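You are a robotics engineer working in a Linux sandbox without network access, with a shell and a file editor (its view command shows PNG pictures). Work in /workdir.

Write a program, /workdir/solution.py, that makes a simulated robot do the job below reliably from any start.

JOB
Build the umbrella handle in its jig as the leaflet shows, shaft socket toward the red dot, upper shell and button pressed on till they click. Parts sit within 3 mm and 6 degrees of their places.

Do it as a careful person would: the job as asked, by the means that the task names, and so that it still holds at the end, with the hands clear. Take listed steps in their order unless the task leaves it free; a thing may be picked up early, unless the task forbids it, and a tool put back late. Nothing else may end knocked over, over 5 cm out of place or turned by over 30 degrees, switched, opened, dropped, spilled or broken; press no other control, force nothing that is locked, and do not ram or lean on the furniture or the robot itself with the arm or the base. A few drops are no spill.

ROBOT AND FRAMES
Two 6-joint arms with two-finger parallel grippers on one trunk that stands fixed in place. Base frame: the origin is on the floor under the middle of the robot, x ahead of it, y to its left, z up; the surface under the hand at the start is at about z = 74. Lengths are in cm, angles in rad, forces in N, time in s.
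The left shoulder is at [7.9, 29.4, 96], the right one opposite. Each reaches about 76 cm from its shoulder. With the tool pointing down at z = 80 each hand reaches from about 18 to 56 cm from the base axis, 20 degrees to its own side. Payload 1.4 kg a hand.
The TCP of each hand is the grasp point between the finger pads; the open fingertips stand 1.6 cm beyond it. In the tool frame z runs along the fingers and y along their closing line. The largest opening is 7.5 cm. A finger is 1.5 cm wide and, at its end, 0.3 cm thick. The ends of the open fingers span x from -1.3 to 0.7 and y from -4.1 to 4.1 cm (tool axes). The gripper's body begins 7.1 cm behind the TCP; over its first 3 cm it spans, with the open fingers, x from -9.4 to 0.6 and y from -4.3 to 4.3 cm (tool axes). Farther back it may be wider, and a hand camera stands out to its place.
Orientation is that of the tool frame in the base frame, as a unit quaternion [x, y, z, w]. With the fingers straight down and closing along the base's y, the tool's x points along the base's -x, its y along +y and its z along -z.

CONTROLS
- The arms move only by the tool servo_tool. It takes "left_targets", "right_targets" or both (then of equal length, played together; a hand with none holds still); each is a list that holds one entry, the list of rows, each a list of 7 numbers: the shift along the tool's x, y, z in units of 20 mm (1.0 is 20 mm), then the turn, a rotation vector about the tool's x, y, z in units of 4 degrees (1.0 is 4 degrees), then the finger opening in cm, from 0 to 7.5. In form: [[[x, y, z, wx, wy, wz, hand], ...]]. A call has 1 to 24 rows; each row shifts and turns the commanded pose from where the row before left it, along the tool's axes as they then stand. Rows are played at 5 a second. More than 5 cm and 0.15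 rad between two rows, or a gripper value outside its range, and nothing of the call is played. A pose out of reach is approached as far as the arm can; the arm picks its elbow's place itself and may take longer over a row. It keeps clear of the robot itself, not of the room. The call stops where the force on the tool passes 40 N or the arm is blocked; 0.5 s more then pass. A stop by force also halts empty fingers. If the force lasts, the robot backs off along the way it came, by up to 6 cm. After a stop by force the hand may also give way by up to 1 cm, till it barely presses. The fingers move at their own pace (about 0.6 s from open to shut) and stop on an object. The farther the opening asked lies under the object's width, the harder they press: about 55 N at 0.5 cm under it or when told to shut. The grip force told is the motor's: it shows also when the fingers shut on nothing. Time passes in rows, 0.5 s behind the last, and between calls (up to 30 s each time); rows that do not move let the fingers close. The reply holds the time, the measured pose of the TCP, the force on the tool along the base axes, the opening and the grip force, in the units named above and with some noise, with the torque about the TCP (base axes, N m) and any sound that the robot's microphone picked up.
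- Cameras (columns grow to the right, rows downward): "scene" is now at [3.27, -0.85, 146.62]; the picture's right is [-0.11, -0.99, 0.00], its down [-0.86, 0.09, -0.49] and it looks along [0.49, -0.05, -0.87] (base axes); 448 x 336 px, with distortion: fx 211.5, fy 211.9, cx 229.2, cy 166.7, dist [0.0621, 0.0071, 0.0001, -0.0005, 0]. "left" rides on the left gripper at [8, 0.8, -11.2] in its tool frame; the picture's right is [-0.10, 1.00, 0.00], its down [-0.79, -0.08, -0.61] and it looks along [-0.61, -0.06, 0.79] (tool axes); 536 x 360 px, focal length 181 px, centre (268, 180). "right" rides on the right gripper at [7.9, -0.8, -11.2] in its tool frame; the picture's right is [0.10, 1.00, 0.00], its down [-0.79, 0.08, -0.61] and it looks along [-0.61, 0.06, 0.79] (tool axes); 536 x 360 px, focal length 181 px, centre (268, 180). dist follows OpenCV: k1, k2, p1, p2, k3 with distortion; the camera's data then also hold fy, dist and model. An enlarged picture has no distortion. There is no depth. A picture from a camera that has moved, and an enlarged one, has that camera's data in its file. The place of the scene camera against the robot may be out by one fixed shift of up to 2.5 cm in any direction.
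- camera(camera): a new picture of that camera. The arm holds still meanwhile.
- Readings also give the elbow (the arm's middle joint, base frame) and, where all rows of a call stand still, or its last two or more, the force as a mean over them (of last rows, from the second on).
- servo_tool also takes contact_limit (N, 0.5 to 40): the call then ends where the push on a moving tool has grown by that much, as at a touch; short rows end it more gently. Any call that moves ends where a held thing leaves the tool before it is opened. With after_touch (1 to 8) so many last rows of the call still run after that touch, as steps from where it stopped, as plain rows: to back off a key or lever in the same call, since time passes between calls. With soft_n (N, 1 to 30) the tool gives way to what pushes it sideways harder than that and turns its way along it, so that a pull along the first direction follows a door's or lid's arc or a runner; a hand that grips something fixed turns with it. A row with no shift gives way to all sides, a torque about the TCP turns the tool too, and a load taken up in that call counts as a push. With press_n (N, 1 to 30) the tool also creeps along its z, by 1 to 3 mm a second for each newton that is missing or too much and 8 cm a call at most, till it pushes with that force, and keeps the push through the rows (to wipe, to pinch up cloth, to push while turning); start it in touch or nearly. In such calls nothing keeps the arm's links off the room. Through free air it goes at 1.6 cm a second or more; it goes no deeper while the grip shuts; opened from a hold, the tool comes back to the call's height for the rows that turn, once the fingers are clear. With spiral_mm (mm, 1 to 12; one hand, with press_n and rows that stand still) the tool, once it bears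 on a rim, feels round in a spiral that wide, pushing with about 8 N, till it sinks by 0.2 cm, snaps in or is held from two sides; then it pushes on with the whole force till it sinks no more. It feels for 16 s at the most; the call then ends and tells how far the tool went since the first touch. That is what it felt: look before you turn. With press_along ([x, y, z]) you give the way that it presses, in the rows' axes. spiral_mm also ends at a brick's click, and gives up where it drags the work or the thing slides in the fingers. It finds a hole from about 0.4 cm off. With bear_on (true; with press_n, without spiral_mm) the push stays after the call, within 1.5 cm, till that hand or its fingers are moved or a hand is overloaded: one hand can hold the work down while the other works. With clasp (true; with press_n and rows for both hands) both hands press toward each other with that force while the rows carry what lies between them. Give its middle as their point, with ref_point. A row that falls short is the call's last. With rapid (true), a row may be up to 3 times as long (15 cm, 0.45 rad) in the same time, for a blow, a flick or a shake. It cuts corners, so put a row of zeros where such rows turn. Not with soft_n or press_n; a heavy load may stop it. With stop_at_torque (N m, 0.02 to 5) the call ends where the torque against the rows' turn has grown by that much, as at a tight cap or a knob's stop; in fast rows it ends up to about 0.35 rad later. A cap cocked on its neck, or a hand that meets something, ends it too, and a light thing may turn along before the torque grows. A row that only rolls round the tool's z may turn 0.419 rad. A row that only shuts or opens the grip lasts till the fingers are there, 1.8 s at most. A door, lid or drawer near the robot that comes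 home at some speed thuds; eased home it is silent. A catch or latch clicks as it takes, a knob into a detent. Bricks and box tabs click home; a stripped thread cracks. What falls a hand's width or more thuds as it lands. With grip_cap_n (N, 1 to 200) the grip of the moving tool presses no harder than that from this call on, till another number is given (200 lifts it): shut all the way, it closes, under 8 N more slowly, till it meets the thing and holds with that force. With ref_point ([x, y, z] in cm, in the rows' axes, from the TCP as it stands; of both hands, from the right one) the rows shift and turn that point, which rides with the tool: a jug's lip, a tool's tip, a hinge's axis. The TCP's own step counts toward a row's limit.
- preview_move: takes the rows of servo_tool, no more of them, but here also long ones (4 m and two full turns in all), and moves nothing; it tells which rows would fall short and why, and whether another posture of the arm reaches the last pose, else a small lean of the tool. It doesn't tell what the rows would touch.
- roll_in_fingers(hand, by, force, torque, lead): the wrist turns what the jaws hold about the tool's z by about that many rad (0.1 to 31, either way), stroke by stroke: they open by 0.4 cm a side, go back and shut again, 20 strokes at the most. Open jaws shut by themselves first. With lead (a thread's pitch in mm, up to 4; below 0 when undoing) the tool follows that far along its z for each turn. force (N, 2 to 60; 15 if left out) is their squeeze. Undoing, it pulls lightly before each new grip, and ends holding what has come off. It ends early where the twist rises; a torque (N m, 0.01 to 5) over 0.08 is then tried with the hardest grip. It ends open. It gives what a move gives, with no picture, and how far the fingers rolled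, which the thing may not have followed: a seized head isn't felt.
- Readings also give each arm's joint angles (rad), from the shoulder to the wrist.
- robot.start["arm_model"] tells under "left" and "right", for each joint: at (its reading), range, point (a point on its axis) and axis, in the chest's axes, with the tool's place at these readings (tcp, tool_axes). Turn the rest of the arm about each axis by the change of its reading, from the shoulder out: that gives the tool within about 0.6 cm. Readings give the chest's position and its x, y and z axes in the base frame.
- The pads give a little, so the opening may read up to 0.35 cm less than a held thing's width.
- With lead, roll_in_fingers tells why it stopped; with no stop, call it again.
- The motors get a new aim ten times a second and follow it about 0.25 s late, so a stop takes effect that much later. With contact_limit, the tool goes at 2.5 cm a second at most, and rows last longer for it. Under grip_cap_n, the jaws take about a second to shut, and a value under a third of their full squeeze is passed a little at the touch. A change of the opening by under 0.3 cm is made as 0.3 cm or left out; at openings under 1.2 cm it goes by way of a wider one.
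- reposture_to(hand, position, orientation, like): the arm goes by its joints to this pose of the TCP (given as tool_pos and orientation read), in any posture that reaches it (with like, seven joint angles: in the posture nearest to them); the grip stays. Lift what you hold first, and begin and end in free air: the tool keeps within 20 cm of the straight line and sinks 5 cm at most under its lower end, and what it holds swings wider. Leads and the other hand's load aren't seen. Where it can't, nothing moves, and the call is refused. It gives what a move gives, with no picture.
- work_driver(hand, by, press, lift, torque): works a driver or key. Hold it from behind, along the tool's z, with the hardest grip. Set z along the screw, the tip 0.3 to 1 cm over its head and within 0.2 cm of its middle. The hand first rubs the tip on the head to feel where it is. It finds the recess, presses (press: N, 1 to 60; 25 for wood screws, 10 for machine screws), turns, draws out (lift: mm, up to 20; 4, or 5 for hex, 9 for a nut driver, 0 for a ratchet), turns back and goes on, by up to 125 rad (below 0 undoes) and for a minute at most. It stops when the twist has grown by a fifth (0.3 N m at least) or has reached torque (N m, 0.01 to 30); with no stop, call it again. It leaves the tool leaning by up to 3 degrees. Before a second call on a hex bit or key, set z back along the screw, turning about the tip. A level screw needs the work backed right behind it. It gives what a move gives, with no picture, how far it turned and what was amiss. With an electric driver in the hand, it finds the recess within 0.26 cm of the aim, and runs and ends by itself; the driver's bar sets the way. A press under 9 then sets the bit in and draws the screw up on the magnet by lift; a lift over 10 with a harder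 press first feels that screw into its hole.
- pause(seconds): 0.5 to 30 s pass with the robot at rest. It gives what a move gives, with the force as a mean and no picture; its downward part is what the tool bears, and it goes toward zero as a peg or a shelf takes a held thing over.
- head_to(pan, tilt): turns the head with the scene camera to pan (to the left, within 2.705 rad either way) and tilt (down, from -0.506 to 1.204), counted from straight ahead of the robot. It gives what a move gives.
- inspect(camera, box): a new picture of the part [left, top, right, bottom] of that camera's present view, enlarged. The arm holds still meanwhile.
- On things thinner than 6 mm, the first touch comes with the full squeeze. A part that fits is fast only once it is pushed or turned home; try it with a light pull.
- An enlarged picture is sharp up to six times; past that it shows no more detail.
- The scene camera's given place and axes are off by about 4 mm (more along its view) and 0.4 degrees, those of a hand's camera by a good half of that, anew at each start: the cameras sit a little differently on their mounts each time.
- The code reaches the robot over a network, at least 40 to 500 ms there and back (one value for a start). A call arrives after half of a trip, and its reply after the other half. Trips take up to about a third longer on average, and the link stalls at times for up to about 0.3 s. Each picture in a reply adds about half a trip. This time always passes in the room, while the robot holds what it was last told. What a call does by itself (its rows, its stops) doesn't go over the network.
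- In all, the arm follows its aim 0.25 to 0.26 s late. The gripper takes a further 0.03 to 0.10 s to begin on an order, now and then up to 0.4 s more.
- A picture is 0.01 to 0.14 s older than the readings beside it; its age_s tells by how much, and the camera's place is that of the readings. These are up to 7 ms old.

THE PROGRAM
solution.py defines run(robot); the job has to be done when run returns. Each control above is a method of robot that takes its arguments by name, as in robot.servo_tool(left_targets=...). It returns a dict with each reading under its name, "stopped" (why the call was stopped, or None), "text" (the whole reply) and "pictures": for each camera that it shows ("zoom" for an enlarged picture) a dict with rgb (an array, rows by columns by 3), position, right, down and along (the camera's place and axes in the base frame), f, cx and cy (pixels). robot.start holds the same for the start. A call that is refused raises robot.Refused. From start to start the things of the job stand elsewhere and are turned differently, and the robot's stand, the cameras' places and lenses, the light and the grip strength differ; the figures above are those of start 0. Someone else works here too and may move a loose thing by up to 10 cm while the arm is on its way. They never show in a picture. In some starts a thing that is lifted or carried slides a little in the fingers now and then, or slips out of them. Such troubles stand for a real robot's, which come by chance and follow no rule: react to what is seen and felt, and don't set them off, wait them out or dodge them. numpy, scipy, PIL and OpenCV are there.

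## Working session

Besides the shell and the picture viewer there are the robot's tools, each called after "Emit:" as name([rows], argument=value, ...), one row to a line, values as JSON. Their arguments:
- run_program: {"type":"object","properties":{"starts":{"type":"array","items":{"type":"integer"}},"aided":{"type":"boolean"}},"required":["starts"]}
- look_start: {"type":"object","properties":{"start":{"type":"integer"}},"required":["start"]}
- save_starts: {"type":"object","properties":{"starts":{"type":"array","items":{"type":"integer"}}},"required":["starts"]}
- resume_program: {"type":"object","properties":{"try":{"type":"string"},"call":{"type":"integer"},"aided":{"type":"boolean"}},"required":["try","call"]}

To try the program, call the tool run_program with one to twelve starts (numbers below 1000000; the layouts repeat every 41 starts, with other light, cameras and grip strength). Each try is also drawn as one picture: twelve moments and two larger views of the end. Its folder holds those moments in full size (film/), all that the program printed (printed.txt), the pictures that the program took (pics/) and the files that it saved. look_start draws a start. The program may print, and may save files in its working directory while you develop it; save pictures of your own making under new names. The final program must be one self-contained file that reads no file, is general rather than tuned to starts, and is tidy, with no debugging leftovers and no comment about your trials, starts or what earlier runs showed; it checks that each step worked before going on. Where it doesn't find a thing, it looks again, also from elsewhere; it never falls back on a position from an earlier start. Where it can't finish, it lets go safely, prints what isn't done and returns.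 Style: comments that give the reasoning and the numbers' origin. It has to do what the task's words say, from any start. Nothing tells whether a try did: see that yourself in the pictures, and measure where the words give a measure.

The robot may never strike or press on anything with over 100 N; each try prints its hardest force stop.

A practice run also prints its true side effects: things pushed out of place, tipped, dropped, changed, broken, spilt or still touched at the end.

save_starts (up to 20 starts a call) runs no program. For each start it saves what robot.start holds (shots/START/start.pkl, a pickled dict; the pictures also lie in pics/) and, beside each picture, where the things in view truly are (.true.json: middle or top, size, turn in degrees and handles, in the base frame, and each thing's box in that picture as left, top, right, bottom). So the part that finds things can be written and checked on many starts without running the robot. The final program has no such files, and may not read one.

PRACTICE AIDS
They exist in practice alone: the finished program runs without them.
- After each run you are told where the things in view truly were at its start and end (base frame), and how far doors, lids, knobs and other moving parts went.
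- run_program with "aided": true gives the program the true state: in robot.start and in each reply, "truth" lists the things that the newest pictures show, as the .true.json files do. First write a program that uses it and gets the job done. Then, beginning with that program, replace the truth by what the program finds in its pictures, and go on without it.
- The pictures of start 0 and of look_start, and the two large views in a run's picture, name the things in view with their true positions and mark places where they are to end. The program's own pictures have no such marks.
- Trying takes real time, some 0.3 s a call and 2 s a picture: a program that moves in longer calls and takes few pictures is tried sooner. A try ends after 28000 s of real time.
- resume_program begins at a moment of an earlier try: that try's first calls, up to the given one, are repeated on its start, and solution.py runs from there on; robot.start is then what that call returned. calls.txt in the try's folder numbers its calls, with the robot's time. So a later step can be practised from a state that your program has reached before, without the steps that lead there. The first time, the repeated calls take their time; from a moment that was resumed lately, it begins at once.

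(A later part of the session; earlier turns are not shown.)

```bash
cd /workdir && ls && wc -l src/*.py && cat src/00_header.py src/10_geometry.py src/60_arms.py
```

```text
bak
build.sh
dev
lg.sh
log.txt
mk.sh
mont.py
ov
pics
runs
shots
sm.sh
solution.py
src
start0
tmp
     8 src/00_header.py
    69 src/10_geometry.py
   150 src/20_shapes.py
   113 src/30_parts.py
    79 src/35_steps.py
   353 src/40_vision.py
    91 src/50_belief.py
   249 src/60_arms.py
   407 src/70_room.py
   220 src/75_plans.py
   486 src/80_job.py
  2225 total
"""Assembles the umbrella handle in its jig."""

import itertools

import cv2
import numpy as np
from scipy.spatial.transform import Rotation

# ----------------------------------------------------------------------------
# Poses (4 x 4 matrices; cm and rad)
# ----------------------------------------------------------------------------

def unit(v):
    return v / np.maximum(np.linalg.norm(v, axis=-1, keepdims=True), 1e-12)


def skew(v):
    return np.array([[0, -v[2], v[1]], [v[2], 0, -v[0]], [-v[1], v[0], 0.0]])


def rot(vector):
    return cv2.Rodrigues(np.asarray(vector, float))[0]


def rot_vector(matrix):
    return Rotation.from_matrix(matrix).as_rotvec()


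def pose(matrix=None, place=(0, 0, 0)):
    out = np.eye(4)
    out[:3, 3] = place
    if matrix is not None:
        out[:3, :3] = matrix
    return out


def shift(x=0.0, y=0.0, z=0.0):
    return pose(None, (x, y, z))


def turn(x=0.0, y=0.0, z=0.0):
    return pose(rot((x, y, z)))


def inverse(t):
    return pose(t[:3, :3].T, -t[:3, :3].T @ t[:3, 3])


def apply(t, points):
    return np.asarray(points) @ t[:3, :3].T + t[:3, 3]


def nudge(six):
    """The small motion [shift, rotation vector] as a pose."""
    return pose(rot(six[3:]), six[:3])


def between(a, b):
    """The motion from pose a to pose b in a's axes: a @ nudge(result) == b."""
    d = inverse(a) @ b
    return np.r_[d[:3, 3], rot_vector(d[:3, :3])]


def adjoint(t):
    """Carries a small motion from the axes of t into those that t is given in."""
    r = t[:3, :3]
    return np.block([[r, skew(t[:3, 3]) @ r], [np.zeros((3, 3)), r]])


def yaw_of(t):
    return np.arctan2(t[1, 0] - t[0, 1], t[0, 0] + t[1, 1])


def tilt_of(t):
    return np.arccos(np.clip(t[2, 2], -1, 1))


# ----------------------------------------------------------------------------
# Arms
# ----------------------------------------------------------------------------

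class Trouble(Exception):
    """A step did not go as planned, and is worth another try."""


class Lost(Exception):
    """The job cannot go on."""


def nearest_rotation(matrix):
    return Rotation.from_matrix(matrix).as_matrix()


def camera_pose(picture):
    axes = np.c_[picture['right'], picture['down'], picture['along']]
    return pose(nearest_rotation(axes), picture['position'])


def raised(poses, height):
    return shift(z=height) @ poses


class Chain:
    """An arm's six joints after the robot's own model; works on many postures at once."""

    ELBOW, ROLL = 2, 5

    def __init__(self, model, chest):
        self.real = [i for i, axis in enumerate(model['axis']) if any(axis)]
        self.at = np.array(model['at'])[self.real]
        self.low, self.high = np.array(model['range'])[self.real].T
        # The elbow is straight at 0.24 rad; near there the arm loses its hold on distance.
        self.low[self.ELBOW] = 0.45
        self.points = apply(chest, np.array(model['point'])[self.real])
        self.axes = unit(np.array(model['axis'])[self.real]) @ chest[:3, :3].T
        self.home = chest @ pose(nearest_rotation(np.transpose(model['tool_axes'])), model['tcp'])
        self.foot = self.points[0, :2]

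    def forward(self, joints):
        """The tool's poses, and a point on each joint's axis and that axis."""
        moved = np.tile(np.eye(4), (len(joints), 1, 1))
        points, axes = [], []
        for point, axis, angles in zip(self.points, self.axes, (joints - self.at).T):
            points.append(moved[:, :3, :3] @ point + moved[:, :3, 3])
            axes.append(moved[:, :3, :3] @ axis)
            cross, angles = skew(axis), angles[:, None, None]
            step = np.tile(np.eye(4), (len(joints), 1, 1))
            step[:, :3, :3] += np.sin(angles) * cross + (1 - np.cos(angles)) * (cross @ cross)
            step[:, :3, 3] = point - step[:, :3, :3] @ point
            moved = moved @ step
        return moved @ self.home, np.stack(points, 1), np.stack(axes, 1)

    def slopes(self, joints):
        """The tool's poses, and their motion in tool axes for a turn of each joint."""
        tools, points, axes = self.forward(joints)
        shifts = np.cross(axes, tools[:, None, :3, 3] - points)
        motion = np.concatenate([shifts @ tools[:, :3, :3], axes @ tools[:, :3, :3]], 2)
        return tools, motion.transpose(0, 2, 1)

    def solve(self, goals, joints=None):
        """Joint angles for these tool poses, and whether each is reached."""
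        if joints is None:
            # From a middle posture with the tool down, turned and rolled toward the goal.
            away = goals[:, :2, 3] - self.foot
            bearing = np.arctan2(away[:, 1], away[:, 0])
            joints = np.tile([0, 0.5, 1.5, 1.0, np.pi / 2, 0], (len(goals), 1))
            joints[:, 0] = -bearing
            rest = np.linalg.inv(self.forward(joints)[0]) @ goals
            joints[:, self.ROLL] = -np.arctan2(rest[:, 1, 0] - rest[:, 0, 1], rest[:, 0, 0] + rest[:, 1, 1])
        joints = np.clip(np.broadcast_to(joints, (len(goals), 6)), self.low, self.high)
        # A radian counts as 20 cm, about the hand's length.
        scale = np.array([1, 1, 1, 20, 20, 20.0])
        for _ in range(25):
            tools, motion = self.slopes(joints)
            rest = np.linalg.inv(tools) @ goals
            miss = np.c_[rest[:, :3, 3], rot_vector(rest[:, :3, :3])] * scale
            if np.abs(miss).max() < 1e-3:
                break
            across = motion.transpose(0, 2, 1) * scale
            step = np.linalg.solve(across @ across.transpose(0, 2, 1) + 0.1 * np.eye(6),
                                   across @ miss[..., None])[..., 0]
            step /= np.maximum(1, np.abs(step).max(1, keepdims=True) / 0.4)
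            joints = np.clip(joints + step, self.low, self.high)
        return joints, np.abs(miss).max(1) < 0.02

    def strain(self, joints):
        """A cost that grows near the joints' ends and with a straight elbow."""
        spare = np.minimum(joints - self.low, self.high - joints)
        return (np.sum(np.maximum(0, 1 - spare / 0.2) ** 2, 1) * 4
                + np.maximum(0, 1.1 - joints[:, self.ELBOW]) ** 2 * 6)

    def loads(self, joints):
        """Each joint's torque in N m from the weight beyond it, with guessed masses."""
        tools, points, axes = (each[0] for each in self.forward(joints[None]))
        masses = [(points[1:3].mean(0), 1.4), (points[2:4].mean(0), 1.0), (points[4], 0.45),
                  (points[5], 0.4), (apply(tools, (-4, 0, -10)), 0.6)]
        return np.array([sum(axes[i] @ np.cross(place - points[i], (0, 0, -0.098 * mass))
                             for place, mass in masses[max(i - 1, 0):]) for i in range(6)])


class Arm:
    """One arm: where its hand truly is, as a frame of the belief, and how to move it.

    The joints stand off their readings by a fixed offset, by a give under
    weight and by a rest that changes with the posture.
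    """

    OFFSET, GIVE, REST = 0.03, 0.003, 0.004
    OPEN = 7.5

    def __init__(self, robot, belief, side):
        self.robot, self.belief, self.side = robot, belief, side
        start = robot.start
        chest = pose(nearest_rotation(np.transpose(start['chest axes'])), start['chest position'])
        self.chain = Chain(start['arm_model'][side], chest)
        self.errors = np.zeros(18)
        self.slot = belief.enrol(self, np.repeat([self.OFFSET, self.GIVE, self.REST], 6))
        self.joints = np.array(start[side + '_joint angles'])[self.chain.real]
        self.read(start)
        self.aim, self.opening = self.reading, self.OPEN
        mount = inverse(self.reading) @ camera_pose(start['pictures'][side])
        self.camera = Camera(self, mount, np.repeat([0.25, 0.003], 3), side, start)
        self.calibrated, self.held, self.hold, self.snaps = False, None, None, 0

    def read(self, reply):
        matrix = Rotation.from_quat(reply[self.side + '_orientation']).as_matrix()
        self.gap = reply[self.side + '_finger_gap']
        self.reading, before = pose(matrix, reply[self.side + '_tool_pos']), self.joints
        self.joints = self.chain.solve(self.reading[None], before)[0][0]
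        # Even the least move takes up the gears' play anew.
        keep = 0.95 * np.exp(-np.linalg.norm(self.joints - before))
        self.errors[12:] *= keep
        rest = slice(self.slot.start + 12, self.slot.stop)
        self.belief.loosen(rest, np.full(6, self.REST * np.sqrt(1 - keep ** 2)), keep)

    def bend(self, joints):
        """The motion from read to true hand at these joint readings, and its slope."""
        by_error = np.hstack([np.eye(6), np.diag(self.chain.loads(joints)), np.eye(6)])
        tools, motion = self.chain.slopes(np.array([joints, joints + by_error @ self.errors]))
        return tools[1] @ inverse(tools[0]), motion[1] @ by_error

    def locate(self):
        bend, by_error = self.bend(self.joints)
        slope = np.zeros((6, len(self.belief.covariance)))
        slope[:, self.slot] = by_error
        return bend @ self.reading, slope

    @property
    def pose(self):
        return self.bend(self.joints)[0] @ self.reading

    def correct(self, step):
        self.errors += step

    def offsets(self):
        """How far the joints stand off their readings now; good to 2 mm for other postures."""
        return self.errors[:6] + self.errors[6:12] * self.chain.loads(self.joints) + self.errors[12:]

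    def solve(self, goals, near=None):
        """Joint readings that put the hand truly at these poses, and whether each is reached."""
        off = self.offsets()
        joints, reached = self.chain.solve(goals, None if near is None else near + off)
        joints = joints - off
        return joints, reached & np.all((joints > self.chain.low) & (joints < self.chain.high), 1)

    def as_read(self, goal, near=None):
        """What the readings will say when the hand is truly at goal."""
        joints = self.joints if near is None else near
        for _ in range(2):
            reading = inverse(self.bend(joints)[0]) @ goal
            joints = self.chain.solve(reading[None], joints)[0][0]
        return reading

    def play(self, aims, openings=None, **options):
        """Aims at these poses in turn, one a row; returns the last reply."""
        rows = []
        for aim, self.opening in zip(aims, openings or [self.opening] * len(aims)):
            whole = between(self.aim, aim)
            # A row may shift by 5 cm and turn by 0.15 rad at the most.
            for left in range(int(max(np.linalg.norm(whole[:3]) / 4.5, np.linalg.norm(whole[3:]) / 0.14)), -1, -1):
                step = between(self.aim, aim) / (left + 1)
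                self.aim = self.aim @ nudge(step)
                rows.append(np.r_[step[:3] / 2, np.degrees(step[3:]) / 4, self.opening].tolist())
        for first in range(0, len(rows), 24):
            reply = self.robot.servo_tool(**{self.side + '_targets': [rows[first:first + 24]]}, **options)
            self.read(reply)
            self.snaps += 'snap' in reply['text']
            short = 'out of reach' in reply['text']
            if reply['stopped'] or short:
                # The robot has chosen its own aim, close to where the hand is.
                self.aim = self.reading
            if reply['stopped']:
                raise Trouble(f"the {self.side} arm was stopped: {reply['stopped']}")
            if short and (first + 24 < len(rows) or np.linalg.norm((aims[-1] - self.aim)[:3, 3]) > 1.5):
                raise Trouble(f'the {self.side} arm fell short')
        return reply

    def glide(self, aim, pace=0.8, rest=3):
        """Aims along a straight line at up to pace cm a row, then rests; the joints need a second."""
        step = between(self.aim, aim)
        count = int(np.ceil(max(np.linalg.norm(step[:3]), 20 * np.linalg.norm(step[3:]), 1e-3) / pace))
        aims = [self.aim @ nudge(step * (row + 1) / count) for row in range(count)]
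        return self.play(aims + [aim] * rest)

    def move(self, goal, **options):
        return self.glide(self.as_read(goal), **options)

    def rise(self, height):
        """Lifts the hand straight. The shoulder starts late, which would draw it 2 mm inward."""
        outward = unit(self.reading[:2, 3] - self.chain.foot)
        self.play([shift(*0.2 * outward, 0.5) @ self.aim])
        self.glide(raised(self.aim, height), pace=0.6)

    def grip(self, opening, **options):
        """Changes the opening gently, with the hand at rest."""
        steps = np.linspace(min(self.gap, self.OPEN), opening, 2 + int(abs(opening - self.gap) / 1.5))
        openings = [*steps[1:], opening, opening, opening]
        return self.play([self.aim] * len(openings), openings, **options)

    def fingers(self):
        """Both fingers as (shape, pose in the hand)."""
        return [(shape, shift(y=side * self.gap / 2)) for side, shape in FINGERS.items()]


class Camera(Frame):
    """A camera as a frame of the belief; table is the bare table's colour as it sees it."""

    def __init__(self, arm_or_head, mount, spread, name, start):
        super().__init__(arm_or_head.belief, arm_or_head, mount, spread)
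        lens = start['pictures'][name]
        self.name, self.f, self.centre = name, lens['f'], np.array([lens['cx'], lens['cy']])
        self.size = np.array(lens['rgb'].shape[1::-1])
        self.table = commonest_colour(lens['rgb'][::4, ::4])

    def box(self, points, margin):
        """The least box that shows these points with a margin in cm, at most six times enlarged."""
        seen = apply(inverse(self.pose), points)
        if seen[:, 2].min() < 1:
            return None
        pixels = self.f * seen[:, :2] / seen[:, 2:] + self.centre
        middle = (pixels.min(0) + pixels.max(0)) / 2
        span = np.ptp(pixels, axis=0) + 2 * margin * self.f / seen[:, 2].mean()
        size = self.size * np.clip((span / self.size).max(), 1 / 5.9, 1)
        corner = np.clip(middle - size / 2, 0, self.size - size)
        return [int(value) for value in (*corner, *(corner + size))]
```

```bash
cd /workdir && cat src/80_job.py
```

```text
# ----------------------------------------------------------------------------
# The job
# ----------------------------------------------------------------------------

GRIP_FORCE = 40
# Push fits go home under 6 to 30 N; the robot stops a move at 40.
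PRESS_FORCE = 32
# Where to aim when a part has come to rest on a rim: along and across the
# camera's line of sight, which is the less certain way, about the play apart.
PECKS = [(0, 0), (0.1, 0), (-0.1, 0), (0.2, 0), (-0.2, 0), (0, 0.1), (0, -0.1)]
# A part sits if it is this near to its seat: cm sideways, cm up, rad. The job allows
# 0.3 cm and 6 degrees; a part that is caught on a rib is 0.7 cm up or leans by over 10.
SITS = np.array([0.25, 0.3, np.radians(5)])
ATTEMPTS = 10


class Job:
    def __init__(self, robot):
        self.room = Room(robot)
        self.arms, self.things = self.room.arms, self.room.things
        self.planner = Planner(self.room)
        # shaken: a hand has been at the jig since the shell was last found in its place.
        self.done, self.shaken = set(), False

    # ---- Finding the things

    def survey(self):
        room = self.room
        for arm in self.arms:
            room.calibrate(arm)
        for arm in self.arms:
            room.park(arm)
        room.take_overview()
        if not (room.find(room.scene, room.overview, JIG) and room.find_red_dot()):
            raise Trouble('the jig and its red dot are not in sight')
        room.find_leaflet()
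        for part in (LOWER, UPPER, BUTTON, EYE, BLOCK, CATCH, SOCKET, SPRING):
            room.find(room.scene, room.overview, part)
        room.chart()
        # Three views of the jig tell the errors of an arm's joints, and the head's.
        for arm in self.arms:
            used = []
            for distance, elevations in ((30, (60, 75)), (25, (55, 70)), (23, (45, 60))):
                if room.go_and_see([arm], self.things[JIG].pose[:3, 3], distance, elevations, used):
                    room.look(arm.camera, self.things[JIG])
        room.chart()

    def scan(self, part, place, used, reach=10):
        """Searches round a place with a hand's camera."""
        room = self.room
        target = np.r_[place[:2], room.level]
        arm = room.go_and_see(self.arms, target, 24, (45, 60, 75, 88), used)
        if arm is None:
            return False
        picture = room.snap(arm.camera, target + np.c_[circle(0, 0, reach, 8), np.zeros(8)], 1)
        if room.find(arm.camera, picture, part, fallen=True):
            return True
        jig = self.things[JIG]
        if np.linalg.norm(jig.pose[:3, 3] - target) < reach + 2 and room.look(arm.camera, jig):
            return room.find_on_jig(arm.camera, room.snap(arm.camera, apply(jig.pose, JIG.corners), 0.5), part)
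        return False

    def search(self, part):
        """Looks where the part last was, then with the head, then all over the table with the hands."""
        room, thing, used = self.room, self.things[part], []
        last = thing.pose[:3, 3] if thing.parent else self.things[JIG].pose[:3, 3]
        if self.scan(part, last, used):
            return
        for arm in self.arms:
            room.park(arm)
        room.take_overview()
        if room.find(room.scene, room.overview, part, fallen=True):
            return
        grid = TableView.GRID[40::65, ::65].reshape(-1, 2)
        grid = grid[TableView.lookup(room.inland, grid) > -4]
        grid = grid[np.argsort(np.linalg.norm(grid - last[:2], axis=1))]
        for place in (last, self.things[JIG].pose[:3, 3], self.things[JIG].pose[:3, 3], *grid):
            if self.scan(part, place, used):
                return
        raise Lost(f'the {part.name} is nowhere in sight')

    # ---- Checking

    def check_hold(self, arm, picture=None):
        """Measures how the part sits in the fingers; it may have slid since the last look."""
        room, thing = self.room, arm.held
        if arm.gap < arm.hold.width - 0.6:
            raise Trouble(f'the {thing.part.name} has left the fingers')
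        for doubt, least in ((0.01 if picture else 0.03, 0.68), (0.15, 0.68), (0.3, 0.6)):
            thing.loosen(np.repeat((doubt, 0.7 * doubt), 3))
            if room.observe(arm.camera, picture, thing, least) if picture else room.look(arm.camera, thing, least):
                return
        raise Trouble(f'the {thing.part.name} does not show in the fingers')

    def watch(self, arm, step):
        """Measures what the step's part goes onto, and the part itself if it is held; returns the picture."""
        room = self.room
        points = np.vstack([apply(self.things[part].pose, part.corners) for part in (step.part, LOWER)])
        picture = room.snap(arm.camera, points, 0.4)
        base = self.things[step.base]
        if step.part is UPPER:
            # It hides the lower shell, and the jig round them tells as much.
            room.observe(arm.camera, picture, self.things[JIG], 0.5)
            room.observe(arm.camera, picture, base, 0.5)
        elif not room.observe(arm.camera, picture, base, 0.5):
            base.loosen(np.repeat((0.15, 0.02), 3))
            if not room.look(arm.camera, base, 0.55):
                raise Trouble(f'the {step.base.name} does not show in its place')
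        if arm.held:
            self.check_hold(arm, picture)
        return picture

    def misfit(self, step):
        """How far the part is off its seat, in shares of what is allowed."""
        part, off = step.part, inverse(self.room.seat_of(step)) @ self.things[step.part].pose
        miss = apply(off, part.middle) - part.middle
        angle = tilt_of(off)
        if part.turns:
            angle = np.linalg.norm(rot_vector((off @ repeats_of(part))[:, :3, :3]), axis=1).min()
        return np.max(np.array([np.linalg.norm(miss[:2]), abs(miss[2]), angle]) / SITS)

    def check_seat(self, step, arm):
        """Whether a part that should be in its seat is: seen from where the hand is, then from two more sides."""
        room, thing, used = self.room, self.things[step.part], []
        seat = step.seat @ min(repeats_of(step.part), key=lambda repeat: np.linalg.norm(
            (room.seat_of(step) @ repeat - thing.pose)[:3, :3]))
        found = False
        for view in range(3):
            if view or arm is None:
                arm = room.go_and_see(self.arms, room.seat_of(step)[:3, 3], 19, (55, 70, 85), used) or arm
            if arm is None:
                break
            room.look(arm.camera, self.things[JIG])
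            picture = self.watch(arm, step)
            for spread in ((0.08, 0.08, 0.15, 0.04, 0.04, 0.04), (0.25, 0.25, 0.45, 0.2, 0.2, 0.2)):
                if found:
                    thing.loosen(np.multiply(spread, 0.4))
                else:
                    thing.restart(self.things[step.base], seat, spread)
                if room.observe(arm.camera, picture, thing, 0.68):
                    found = True
                    break
            if found and self.misfit(step) < 1:
                return True
        thing.seen = found
        return False

    # ---- Taking and letting go

    def pick(self, thing, hold):
        room, arm, name = self.room, hold.arm, thing.part.name

        def goal(back=0.0):
            return thing.pose @ shift(*back * hold.back) @ hold.hand

        room.park(room.other(arm))
        room.travel(arm, goal(4.0))
        arm.grip(hold.width + PICK_SPARE)
        room.let_slide(thing, 0.2, 0.05)
        for back in (2.0, 0.2):
            thing.seen = room.look(arm.camera, thing, 0.65)
            if not thing.seen:
                raise Trouble(f'the {name} is not where it was')
            arm.move(goal(back), pace=0.5)
        for _ in range(5):
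            room.look(arm.camera, thing)
            miss = (goal() - arm.pose)[:3, 3]
            if np.all(np.abs(miss) < (0.13, 0.13, 0.08)):
                break
            arm.glide(shift(*0.8 * miss) @ arm.aim)
        arm.grip(max(hold.width - 1.0, 0), grip_cap_n=GRIP_FORCE)
        if not -0.4 < arm.gap - hold.width < (0.2 if hold.grip else 0.9):
            room.let_slide(thing, 0.4, 0.2)
            raise Trouble(f'the fingers did not close on the {name}')
        thing.hand_over(arm)
        arm.held, arm.hold = thing, hold
        # The jaws have drawn it to their middle and may have turned it.
        thing.local = shift(y=-apply(thing.local, hold.centre)[1]) @ thing.local
        thing.loosen(np.repeat((0.05, 0.03) if hold.grip else (0.15, 0.15), 3))
        arm.rise(1.5)
        self.check_hold(arm)

    def let_go(self, arm):
        """Opens the fingers as wide as there is room for, and lifts the hand off."""
        openings = np.minimum(arm.gap + np.array([RELEASE_SPARE, 1.1, PICK_SPARE]), arm.OPEN)
        gaps = self.room.clearance(arm, np.tile(arm.joints, (3, 1)), openings, mind_other=False)
        arm.grip(openings[np.flatnonzero(gaps >= min(gaps[0], 0.15))[-1]])
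        if arm.gap < arm.opening - 0.15:
            # The tips bear on the shell's walls from inside, and would lift it.
            arm.grip(arm.gap - 0.3)
        if arm.held:
            arm.held.hand_over(self.room.table)
        arm.held = None
        arm.rise(3.0)

    def set_down(self, step, arm, onward):
        """Puts the held part on bare table, where one of the onward holds can take it."""
        room, thing = self.room, arm.held

        def goal(height):
            hand = inverse(thing.local)
            return raised(spot, height) @ least_lean(step.part, hand, arm.hold.width)[0] @ hand

        cost, spot = self.planner.best_stop(step, arm.hold, inverse(thing.local), onward)
        if np.isinf(cost):
            raise Trouble(f'no place to set the {step.part.name} down')
        room.travel(arm, goal(1.8))
        thing.loosen(np.repeat((0.1, 0.1), 3))
        room.look(arm.camera, thing)
        arm.move(goal(0.8), pace=0.5)
        bottom = goal(-0.3)
        self.lower(arm, lambda: bottom, 0.6)
        spot[:2, 3] = thing.pose[:2, 3]
        self.let_go(arm)
        room.lay_down(thing, spot, 0.3)
        thing.seen = room.look(arm.camera, thing, 0.65)

    def draw_near(self, thing, arm, hand, way):
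        """Drags a part over the table with the shut fingertips on its top."""
        room, on_part = self.room, inverse(thing.pose) @ hand
        room.park(room.other(arm))
        room.travel(arm, raised(hand, 3.0))
        arm.grip(3.0)
        room.let_slide(thing, 0.2, 0.05)
        thing.seen = room.look(arm.camera, thing, 0.65)
        if not thing.seen:
            raise Trouble(f'the {thing.part.name} is not where it was')
        arm.grip(0, grip_cap_n=GRIP_FORCE)
        arm.move(raised(thing.pose @ on_part, 1.0), pace=0.5)
        if self.lower(arm, lambda: raised(thing.pose @ on_part, -0.9), 0.9, lambda: room.look(arm.camera, thing)):
            start = arm.pose
            # The arm sags less as it draws in, so the aim sinks to keep up the push.
            arm.glide(shift(*way[:2], -0.4) @ arm.aim, pace=0.3)
            room.lay_down(thing, shift(*(arm.pose - start)[:2, 3]) @ thing.pose, 0.8)
        self.free_hand(arm)
        arm.grip(4.0)
        thing.seen = room.look(arm.camera, thing, 0.65)

    @staticmethod
    def free_hand(arm):
        """Takes off whatever push the hand exerts, and lifts it clear."""
        lag = (arm.reading - arm.aim)[:3, 3]
        if np.linalg.norm(lag) > 0.8:
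            arm.glide(shift(*lag) @ arm.aim, pace=0.5)
        arm.rise(2.5)

    # ---- Putting in

    def seating(self, step, arm):
        """The part's turn and the height to let go at that suit how it sits in the fingers."""
        thing, hold = arm.held, arm.hold
        options = list(itertools.product(repeats_of(step.part), (0, 0.1, 0.2, 0.3)))
        hands = np.array([self.room.seat_of(step) @ shift(z=hold.grip.lift + more) @ repeat @ inverse(thing.local)
                          for repeat, more in options])
        costs = self.planner.rate(arm, hands, hold.width + RELEASE_SPARE, [thing])
        # A second choice should not turn the hand round over the shell.
        costs += [10 * more for _, more in options] + 0.2 * np.linalg.norm(hands[:, :3, 0] - arm.pose[:3, 0], axis=1)
        if np.isinf(costs.min()):
            raise Trouble(f'the {step.part.name} sits too badly in the fingers')
        repeat, more = options[costs.argmin()]
        return repeat, hold.grip.lift + more

    def place(self, step, arm):
        room, thing = self.room, arm.held

        def goal(height):
            return shift(*aside) @ room.seat_of(step) @ shift(z=height) @ repeat @ inverse(thing.local)

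        aside = error = np.zeros(3)
        for _ in range(3):
            # If the part has slid on the way, the hand has to stand otherwise.
            repeat, lift = self.seating(step, arm)
            if np.linalg.norm(between(arm.pose, goal(step.entry + 1.6)) * np.repeat((1, 10), 3)) < 1.5:
                break
            room.travel(arm, goal(step.entry + 1.6))
            self.check_hold(arm)
        room.look(arm.camera, self.things[JIG])
        sight = unit((thing.pose - arm.camera.pose)[:3, 3])
        axes = turn(z=np.arctan2(sight[1], sight[0]))[:3, :2]
        for peck in [PECKS[0]] * step.one_rim + PECKS:
            aside = error + axes @ peck
            if step.base is not JIG:
                room.let_slide(self.things[LOWER], 0.05, 0.01)
            self.watch(arm, step)
            arm.move(goal(step.entry + 0.7), pace=0.4)
            left = self.lower(arm, lambda: goal(lift), step.entry - lift, lambda: self.watch(arm, step))
            # Where there is but one rim, the height of the touch tells the error along the line of sight.
            surprise = np.clip(lift + left - step.entry, -0.35, 0.35) * step.one_rim
            if left and abs(surprise) > 0.07:
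                error = error + sight * surprise / sight[2]
            elif left and self.sweep(arm, axes):
                left = self.lower(arm, lambda: goal(lift), np.inf)
            self.watch(arm, step)
            if not left and np.linalg.norm((goal(lift) - arm.pose)[:2, 3]) < 0.5:
                return
            arm.rise(max(0, step.entry + 1.2 - (arm.pose - goal(0))[2, 3]))
            self.check_hold(arm)
        raise Trouble(f'the {step.part.name} does not go in')

    def lower(self, arm, goal, entry, watch=None):
        """Lowers the hand onto goal() in short steps; returns how far over it it is held up, or 0.

        From entry cm over the goal on, the part may touch what it has to pass.
        """
        lags, waits = [], 0
        for _ in range(30):
            if watch and (arm.pose - goal())[2, 3] > entry - 0.2:
                watch()
            miss, twist = (goal() - arm.pose)[:3, 3], rot_vector(arm.pose[:3, :3].T @ goal()[:3, :3])
            above, lag = -miss[2] - entry, (arm.reading - arm.aim)[:3, 3]
            if miss[2] > -0.08:
                return 0.0
            # In free air the hand trails its aim by up to 4 mm; each one more is a push of 0.5 N.
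            if above > 0.4 or not lags:
                lags.append(np.clip(lag[2], 0, 0.4))
            elif lag[2] > np.median(lags) + (0.6 if above > -0.35 else 0.9):
                break
            aside = 0.6 * miss[:2]
            # Against a wall the aim would run away, and the part would bind.
            aside[(np.abs(lag[:2]) > 0.5) & (aside * lag[:2] < 0)] = 0
            waiting = 0 < above < 0.45 and np.linalg.norm(miss[:2]) > 0.08 and waits < 4
            waits += waiting
            down = 0.0 if waiting else min(0.22 if above > -0.35 else 0.3, 0.05 - miss[2])
            arm.glide(shift(*aside, -down) @ arm.aim @ turn(*0.4 * twist * (above > 0)), rest=2)
        return -miss[2] * (miss[2] < -0.25)

    @staticmethod
    def sweep(arm, axes):
        """Rubs the part lightly over the rim that it rests on; true if it sinks in.

        The aim swings by up to 7 mm, of which the soft arm passes on about half.
        """
        height, middle = arm.reading[2, 3], raised(arm.aim, 0.35)
        for size in (0.45, 0.7):
            angles = np.arange(1, 19) * 2 * np.pi / 9
            asides = size * np.c_[np.sin(angles), 0.6 * np.sin(1.5 * angles)] @ axes.T
            arm.play([shift(*aside) @ middle for aside in asides] + [middle] * 2)
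            if arm.reading[2, 3] < height - 0.2:
                return True
        return False

    @staticmethod
    def press(arm, force, snaps):
        """Pushes down, by about 2 N more each time, till a new snap is heard or up to force; then eases off."""
        start = arm.aim
        for _ in range(20):
            if arm.snaps > snaps or arm.glide(raised(arm.aim, -0.6), pace=0.3)[arm.side + '_mean force'][2] > force:
                break
        arm.glide(start, pace=0.6)
        return arm.snaps > snaps

    def push_home(self, step):
        """Presses on a part that lies loosely in its place with the shut fingers; true if it clicks."""
        room, thing = self.room, self.things[step.part]
        corners = step.part.corners
        top = corners[corners[:, 2] > step.part.high[2] - 0.1].mean(0)
        hands = np.array([Grip(top[0], 0, top[2], 0).hand(yaw, pitch)
                          for yaw in np.radians(np.arange(0, 360, 15)) for pitch in PITCHES])
        # The more upright the fingers, the less they slide.
        costs = np.array([self.planner.rate(arm, thing.pose @ hands, 0, [thing]) + 8 * hands[:, 2, 2]
                          for arm in self.arms])
        if np.isinf(costs.min()):
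            raise Trouble(f'no way to press on the {step.part.name}')
        arm, hand = self.arms[costs.min(1).argmin()], hands[costs.min(0).argmin()]
        room.park(room.other(arm))
        room.travel(arm, raised(thing.pose @ hand, 2.5))
        room.look(arm.camera, self.things[JIG])
        arm.grip(0, grip_cap_n=GRIP_FORCE)
        arm.move(raised(thing.pose @ hand, 0.9), pace=0.4)
        snaps = arm.snaps
        self.lower(arm, lambda: raised(thing.pose @ hand, -0.8), 0.8, lambda: room.look(arm.camera, self.things[JIG]))
        # A part that only has to slide in gets a light push.
        clicked = self.press(arm, PRESS_FORCE if step.clicks else 5, snaps)
        self.free_hand(arm)
        arm.grip(4.0)
        return clicked if step.clicks else self.check_seat(step, arm)

    # ---- The steps

    def advance(self, step, mishaps):
        """Does the next thing that brings the part toward its seat; true once it is there."""
        thing = self.things[step.part]
        lost = not thing.seen
        if lost:
            self.search(step.part)
        if self.shaken and step.base is LOWER and not (step.part is UPPER and self.misfit(step) < 8):
            self.review(STEPS[:1])
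        self.shaken = False
        if lost and self.misfit(step) < 4:
            return self.settle(step, None)
        if step.part in REVERSIBLE and thing.pose[:3, 2] @ (-0.7, 0, 1) < 0:
            # Its upper side is then the one that a hand reaches more easily.
            thing.turn_over(shift(*step.part.middle) @ turn(x=np.pi) @ shift(*-step.part.middle))
        hold, onward = self.planner.plan(step)
        drag = (hold is None or (hold.cost > 7 and mishaps > 1)) and tilt_of(thing.pose) < 0.1 and self.planner.drag(thing)
        if drag and np.linalg.norm(drag[1][:2, 3] - drag[0].chain.foot) > 55:
            self.draw_near(thing, *drag)
            return False
        if hold is None:
            raise Trouble(f'no way to take the {step.part.name} to its place')
        arm = hold.arm
        self.pick(thing, hold)
        if onward:
            self.set_down(step, arm, onward)
            return False
        snaps, self.shaken = arm.snaps, True
        self.place(step, arm)
        if step.clicks and self.press(arm, step.clicks, snaps):
            self.done.add(step)
        self.let_go(arm)
        if not self.settle(step, arm):
            raise Trouble(f'the {step.part.name} does not sit')
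        self.shaken = False
        return True

    def settle(self, step, arm):
        """Checks a part that lies in or near its seat, and pushes it home if that is all it lacks."""
        sits = self.check_seat(step, arm)
        if step in self.done or (sits and not step.clicks):
            return True
        return self.things[step.part].seen and self.misfit(step) < 2.2 and self.push_home(step)

    def recover(self, step):
        """After a mishap: gets the hands clear, and sets down what one of them still holds."""
        for arm in self.arms:
            thing = arm.held
            if thing and arm.gap < arm.hold.width - 0.6:
                thing.hand_over(self.room.table)
                arm.held, thing.seen = None, False
            elif not thing and arm.gap > arm.opening + 0.3:
                self.let_go(arm)
            if arm.pose[2, 3] < self.room.level + 8:
                self.free_hand(arm)
            if arm.held:
                self.set_down(step, arm, self.planner.best_few(self.planner.seating_holds(step)))

    def install(self, step):
        troubled, mishaps = False, 0
        for _ in range(ATTEMPTS):
            try:
                if troubled:
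                    self.recover(step)
                troubled = False
                if step in self.done or self.advance(step, mishaps):
                    self.done.add(step)
                    return
            except Trouble as trouble:
                print(f'{step.part.name}: {trouble}')
                troubled, mishaps = True, mishaps + 1
        raise Lost(f'the {step.part.name} would not go into its place')

    def build(self):
        self.survey()
        for step in STEPS:
            if step.part is UPPER:
                self.review(STEPS[:STEPS.index(step)])
            self.install(step)

    def review(self, steps):
        """Looks over the parts before the upper shell hides them, and puts back any that has shifted."""
        arm = self.room.go_and_see(self.arms, self.things[LOWER].pose[:3, 3], 19, (70, 85), [])
        for step in steps:
            # The catch hides the spring, but sits at its height only on top of it.
            if step.part is not SPRING and not self.check_seat(step, arm):
                self.done.remove(step)
                self.install(step)
                arm = None

    def finish(self):
        """Leaves the hands empty and clear."""
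        for arm in self.arms:
            if arm.held:
                self.recover(next(step for step in STEPS if step.part is arm.held.part))
        for arm in self.arms:
            self.room.park(arm)


def run(robot):
    job = Job(robot)
    for stage in (job.build, job.finish):
        try:
            stage()
        except (Trouble, Lost, robot.Refused) as trouble:
            print(f'Giving up: {trouble}')
    missing = [step.part.name for step in STEPS if step not in job.done]
    print('Not in place: ' + ', '.join(missing) if missing else 'The handle is built.')
```

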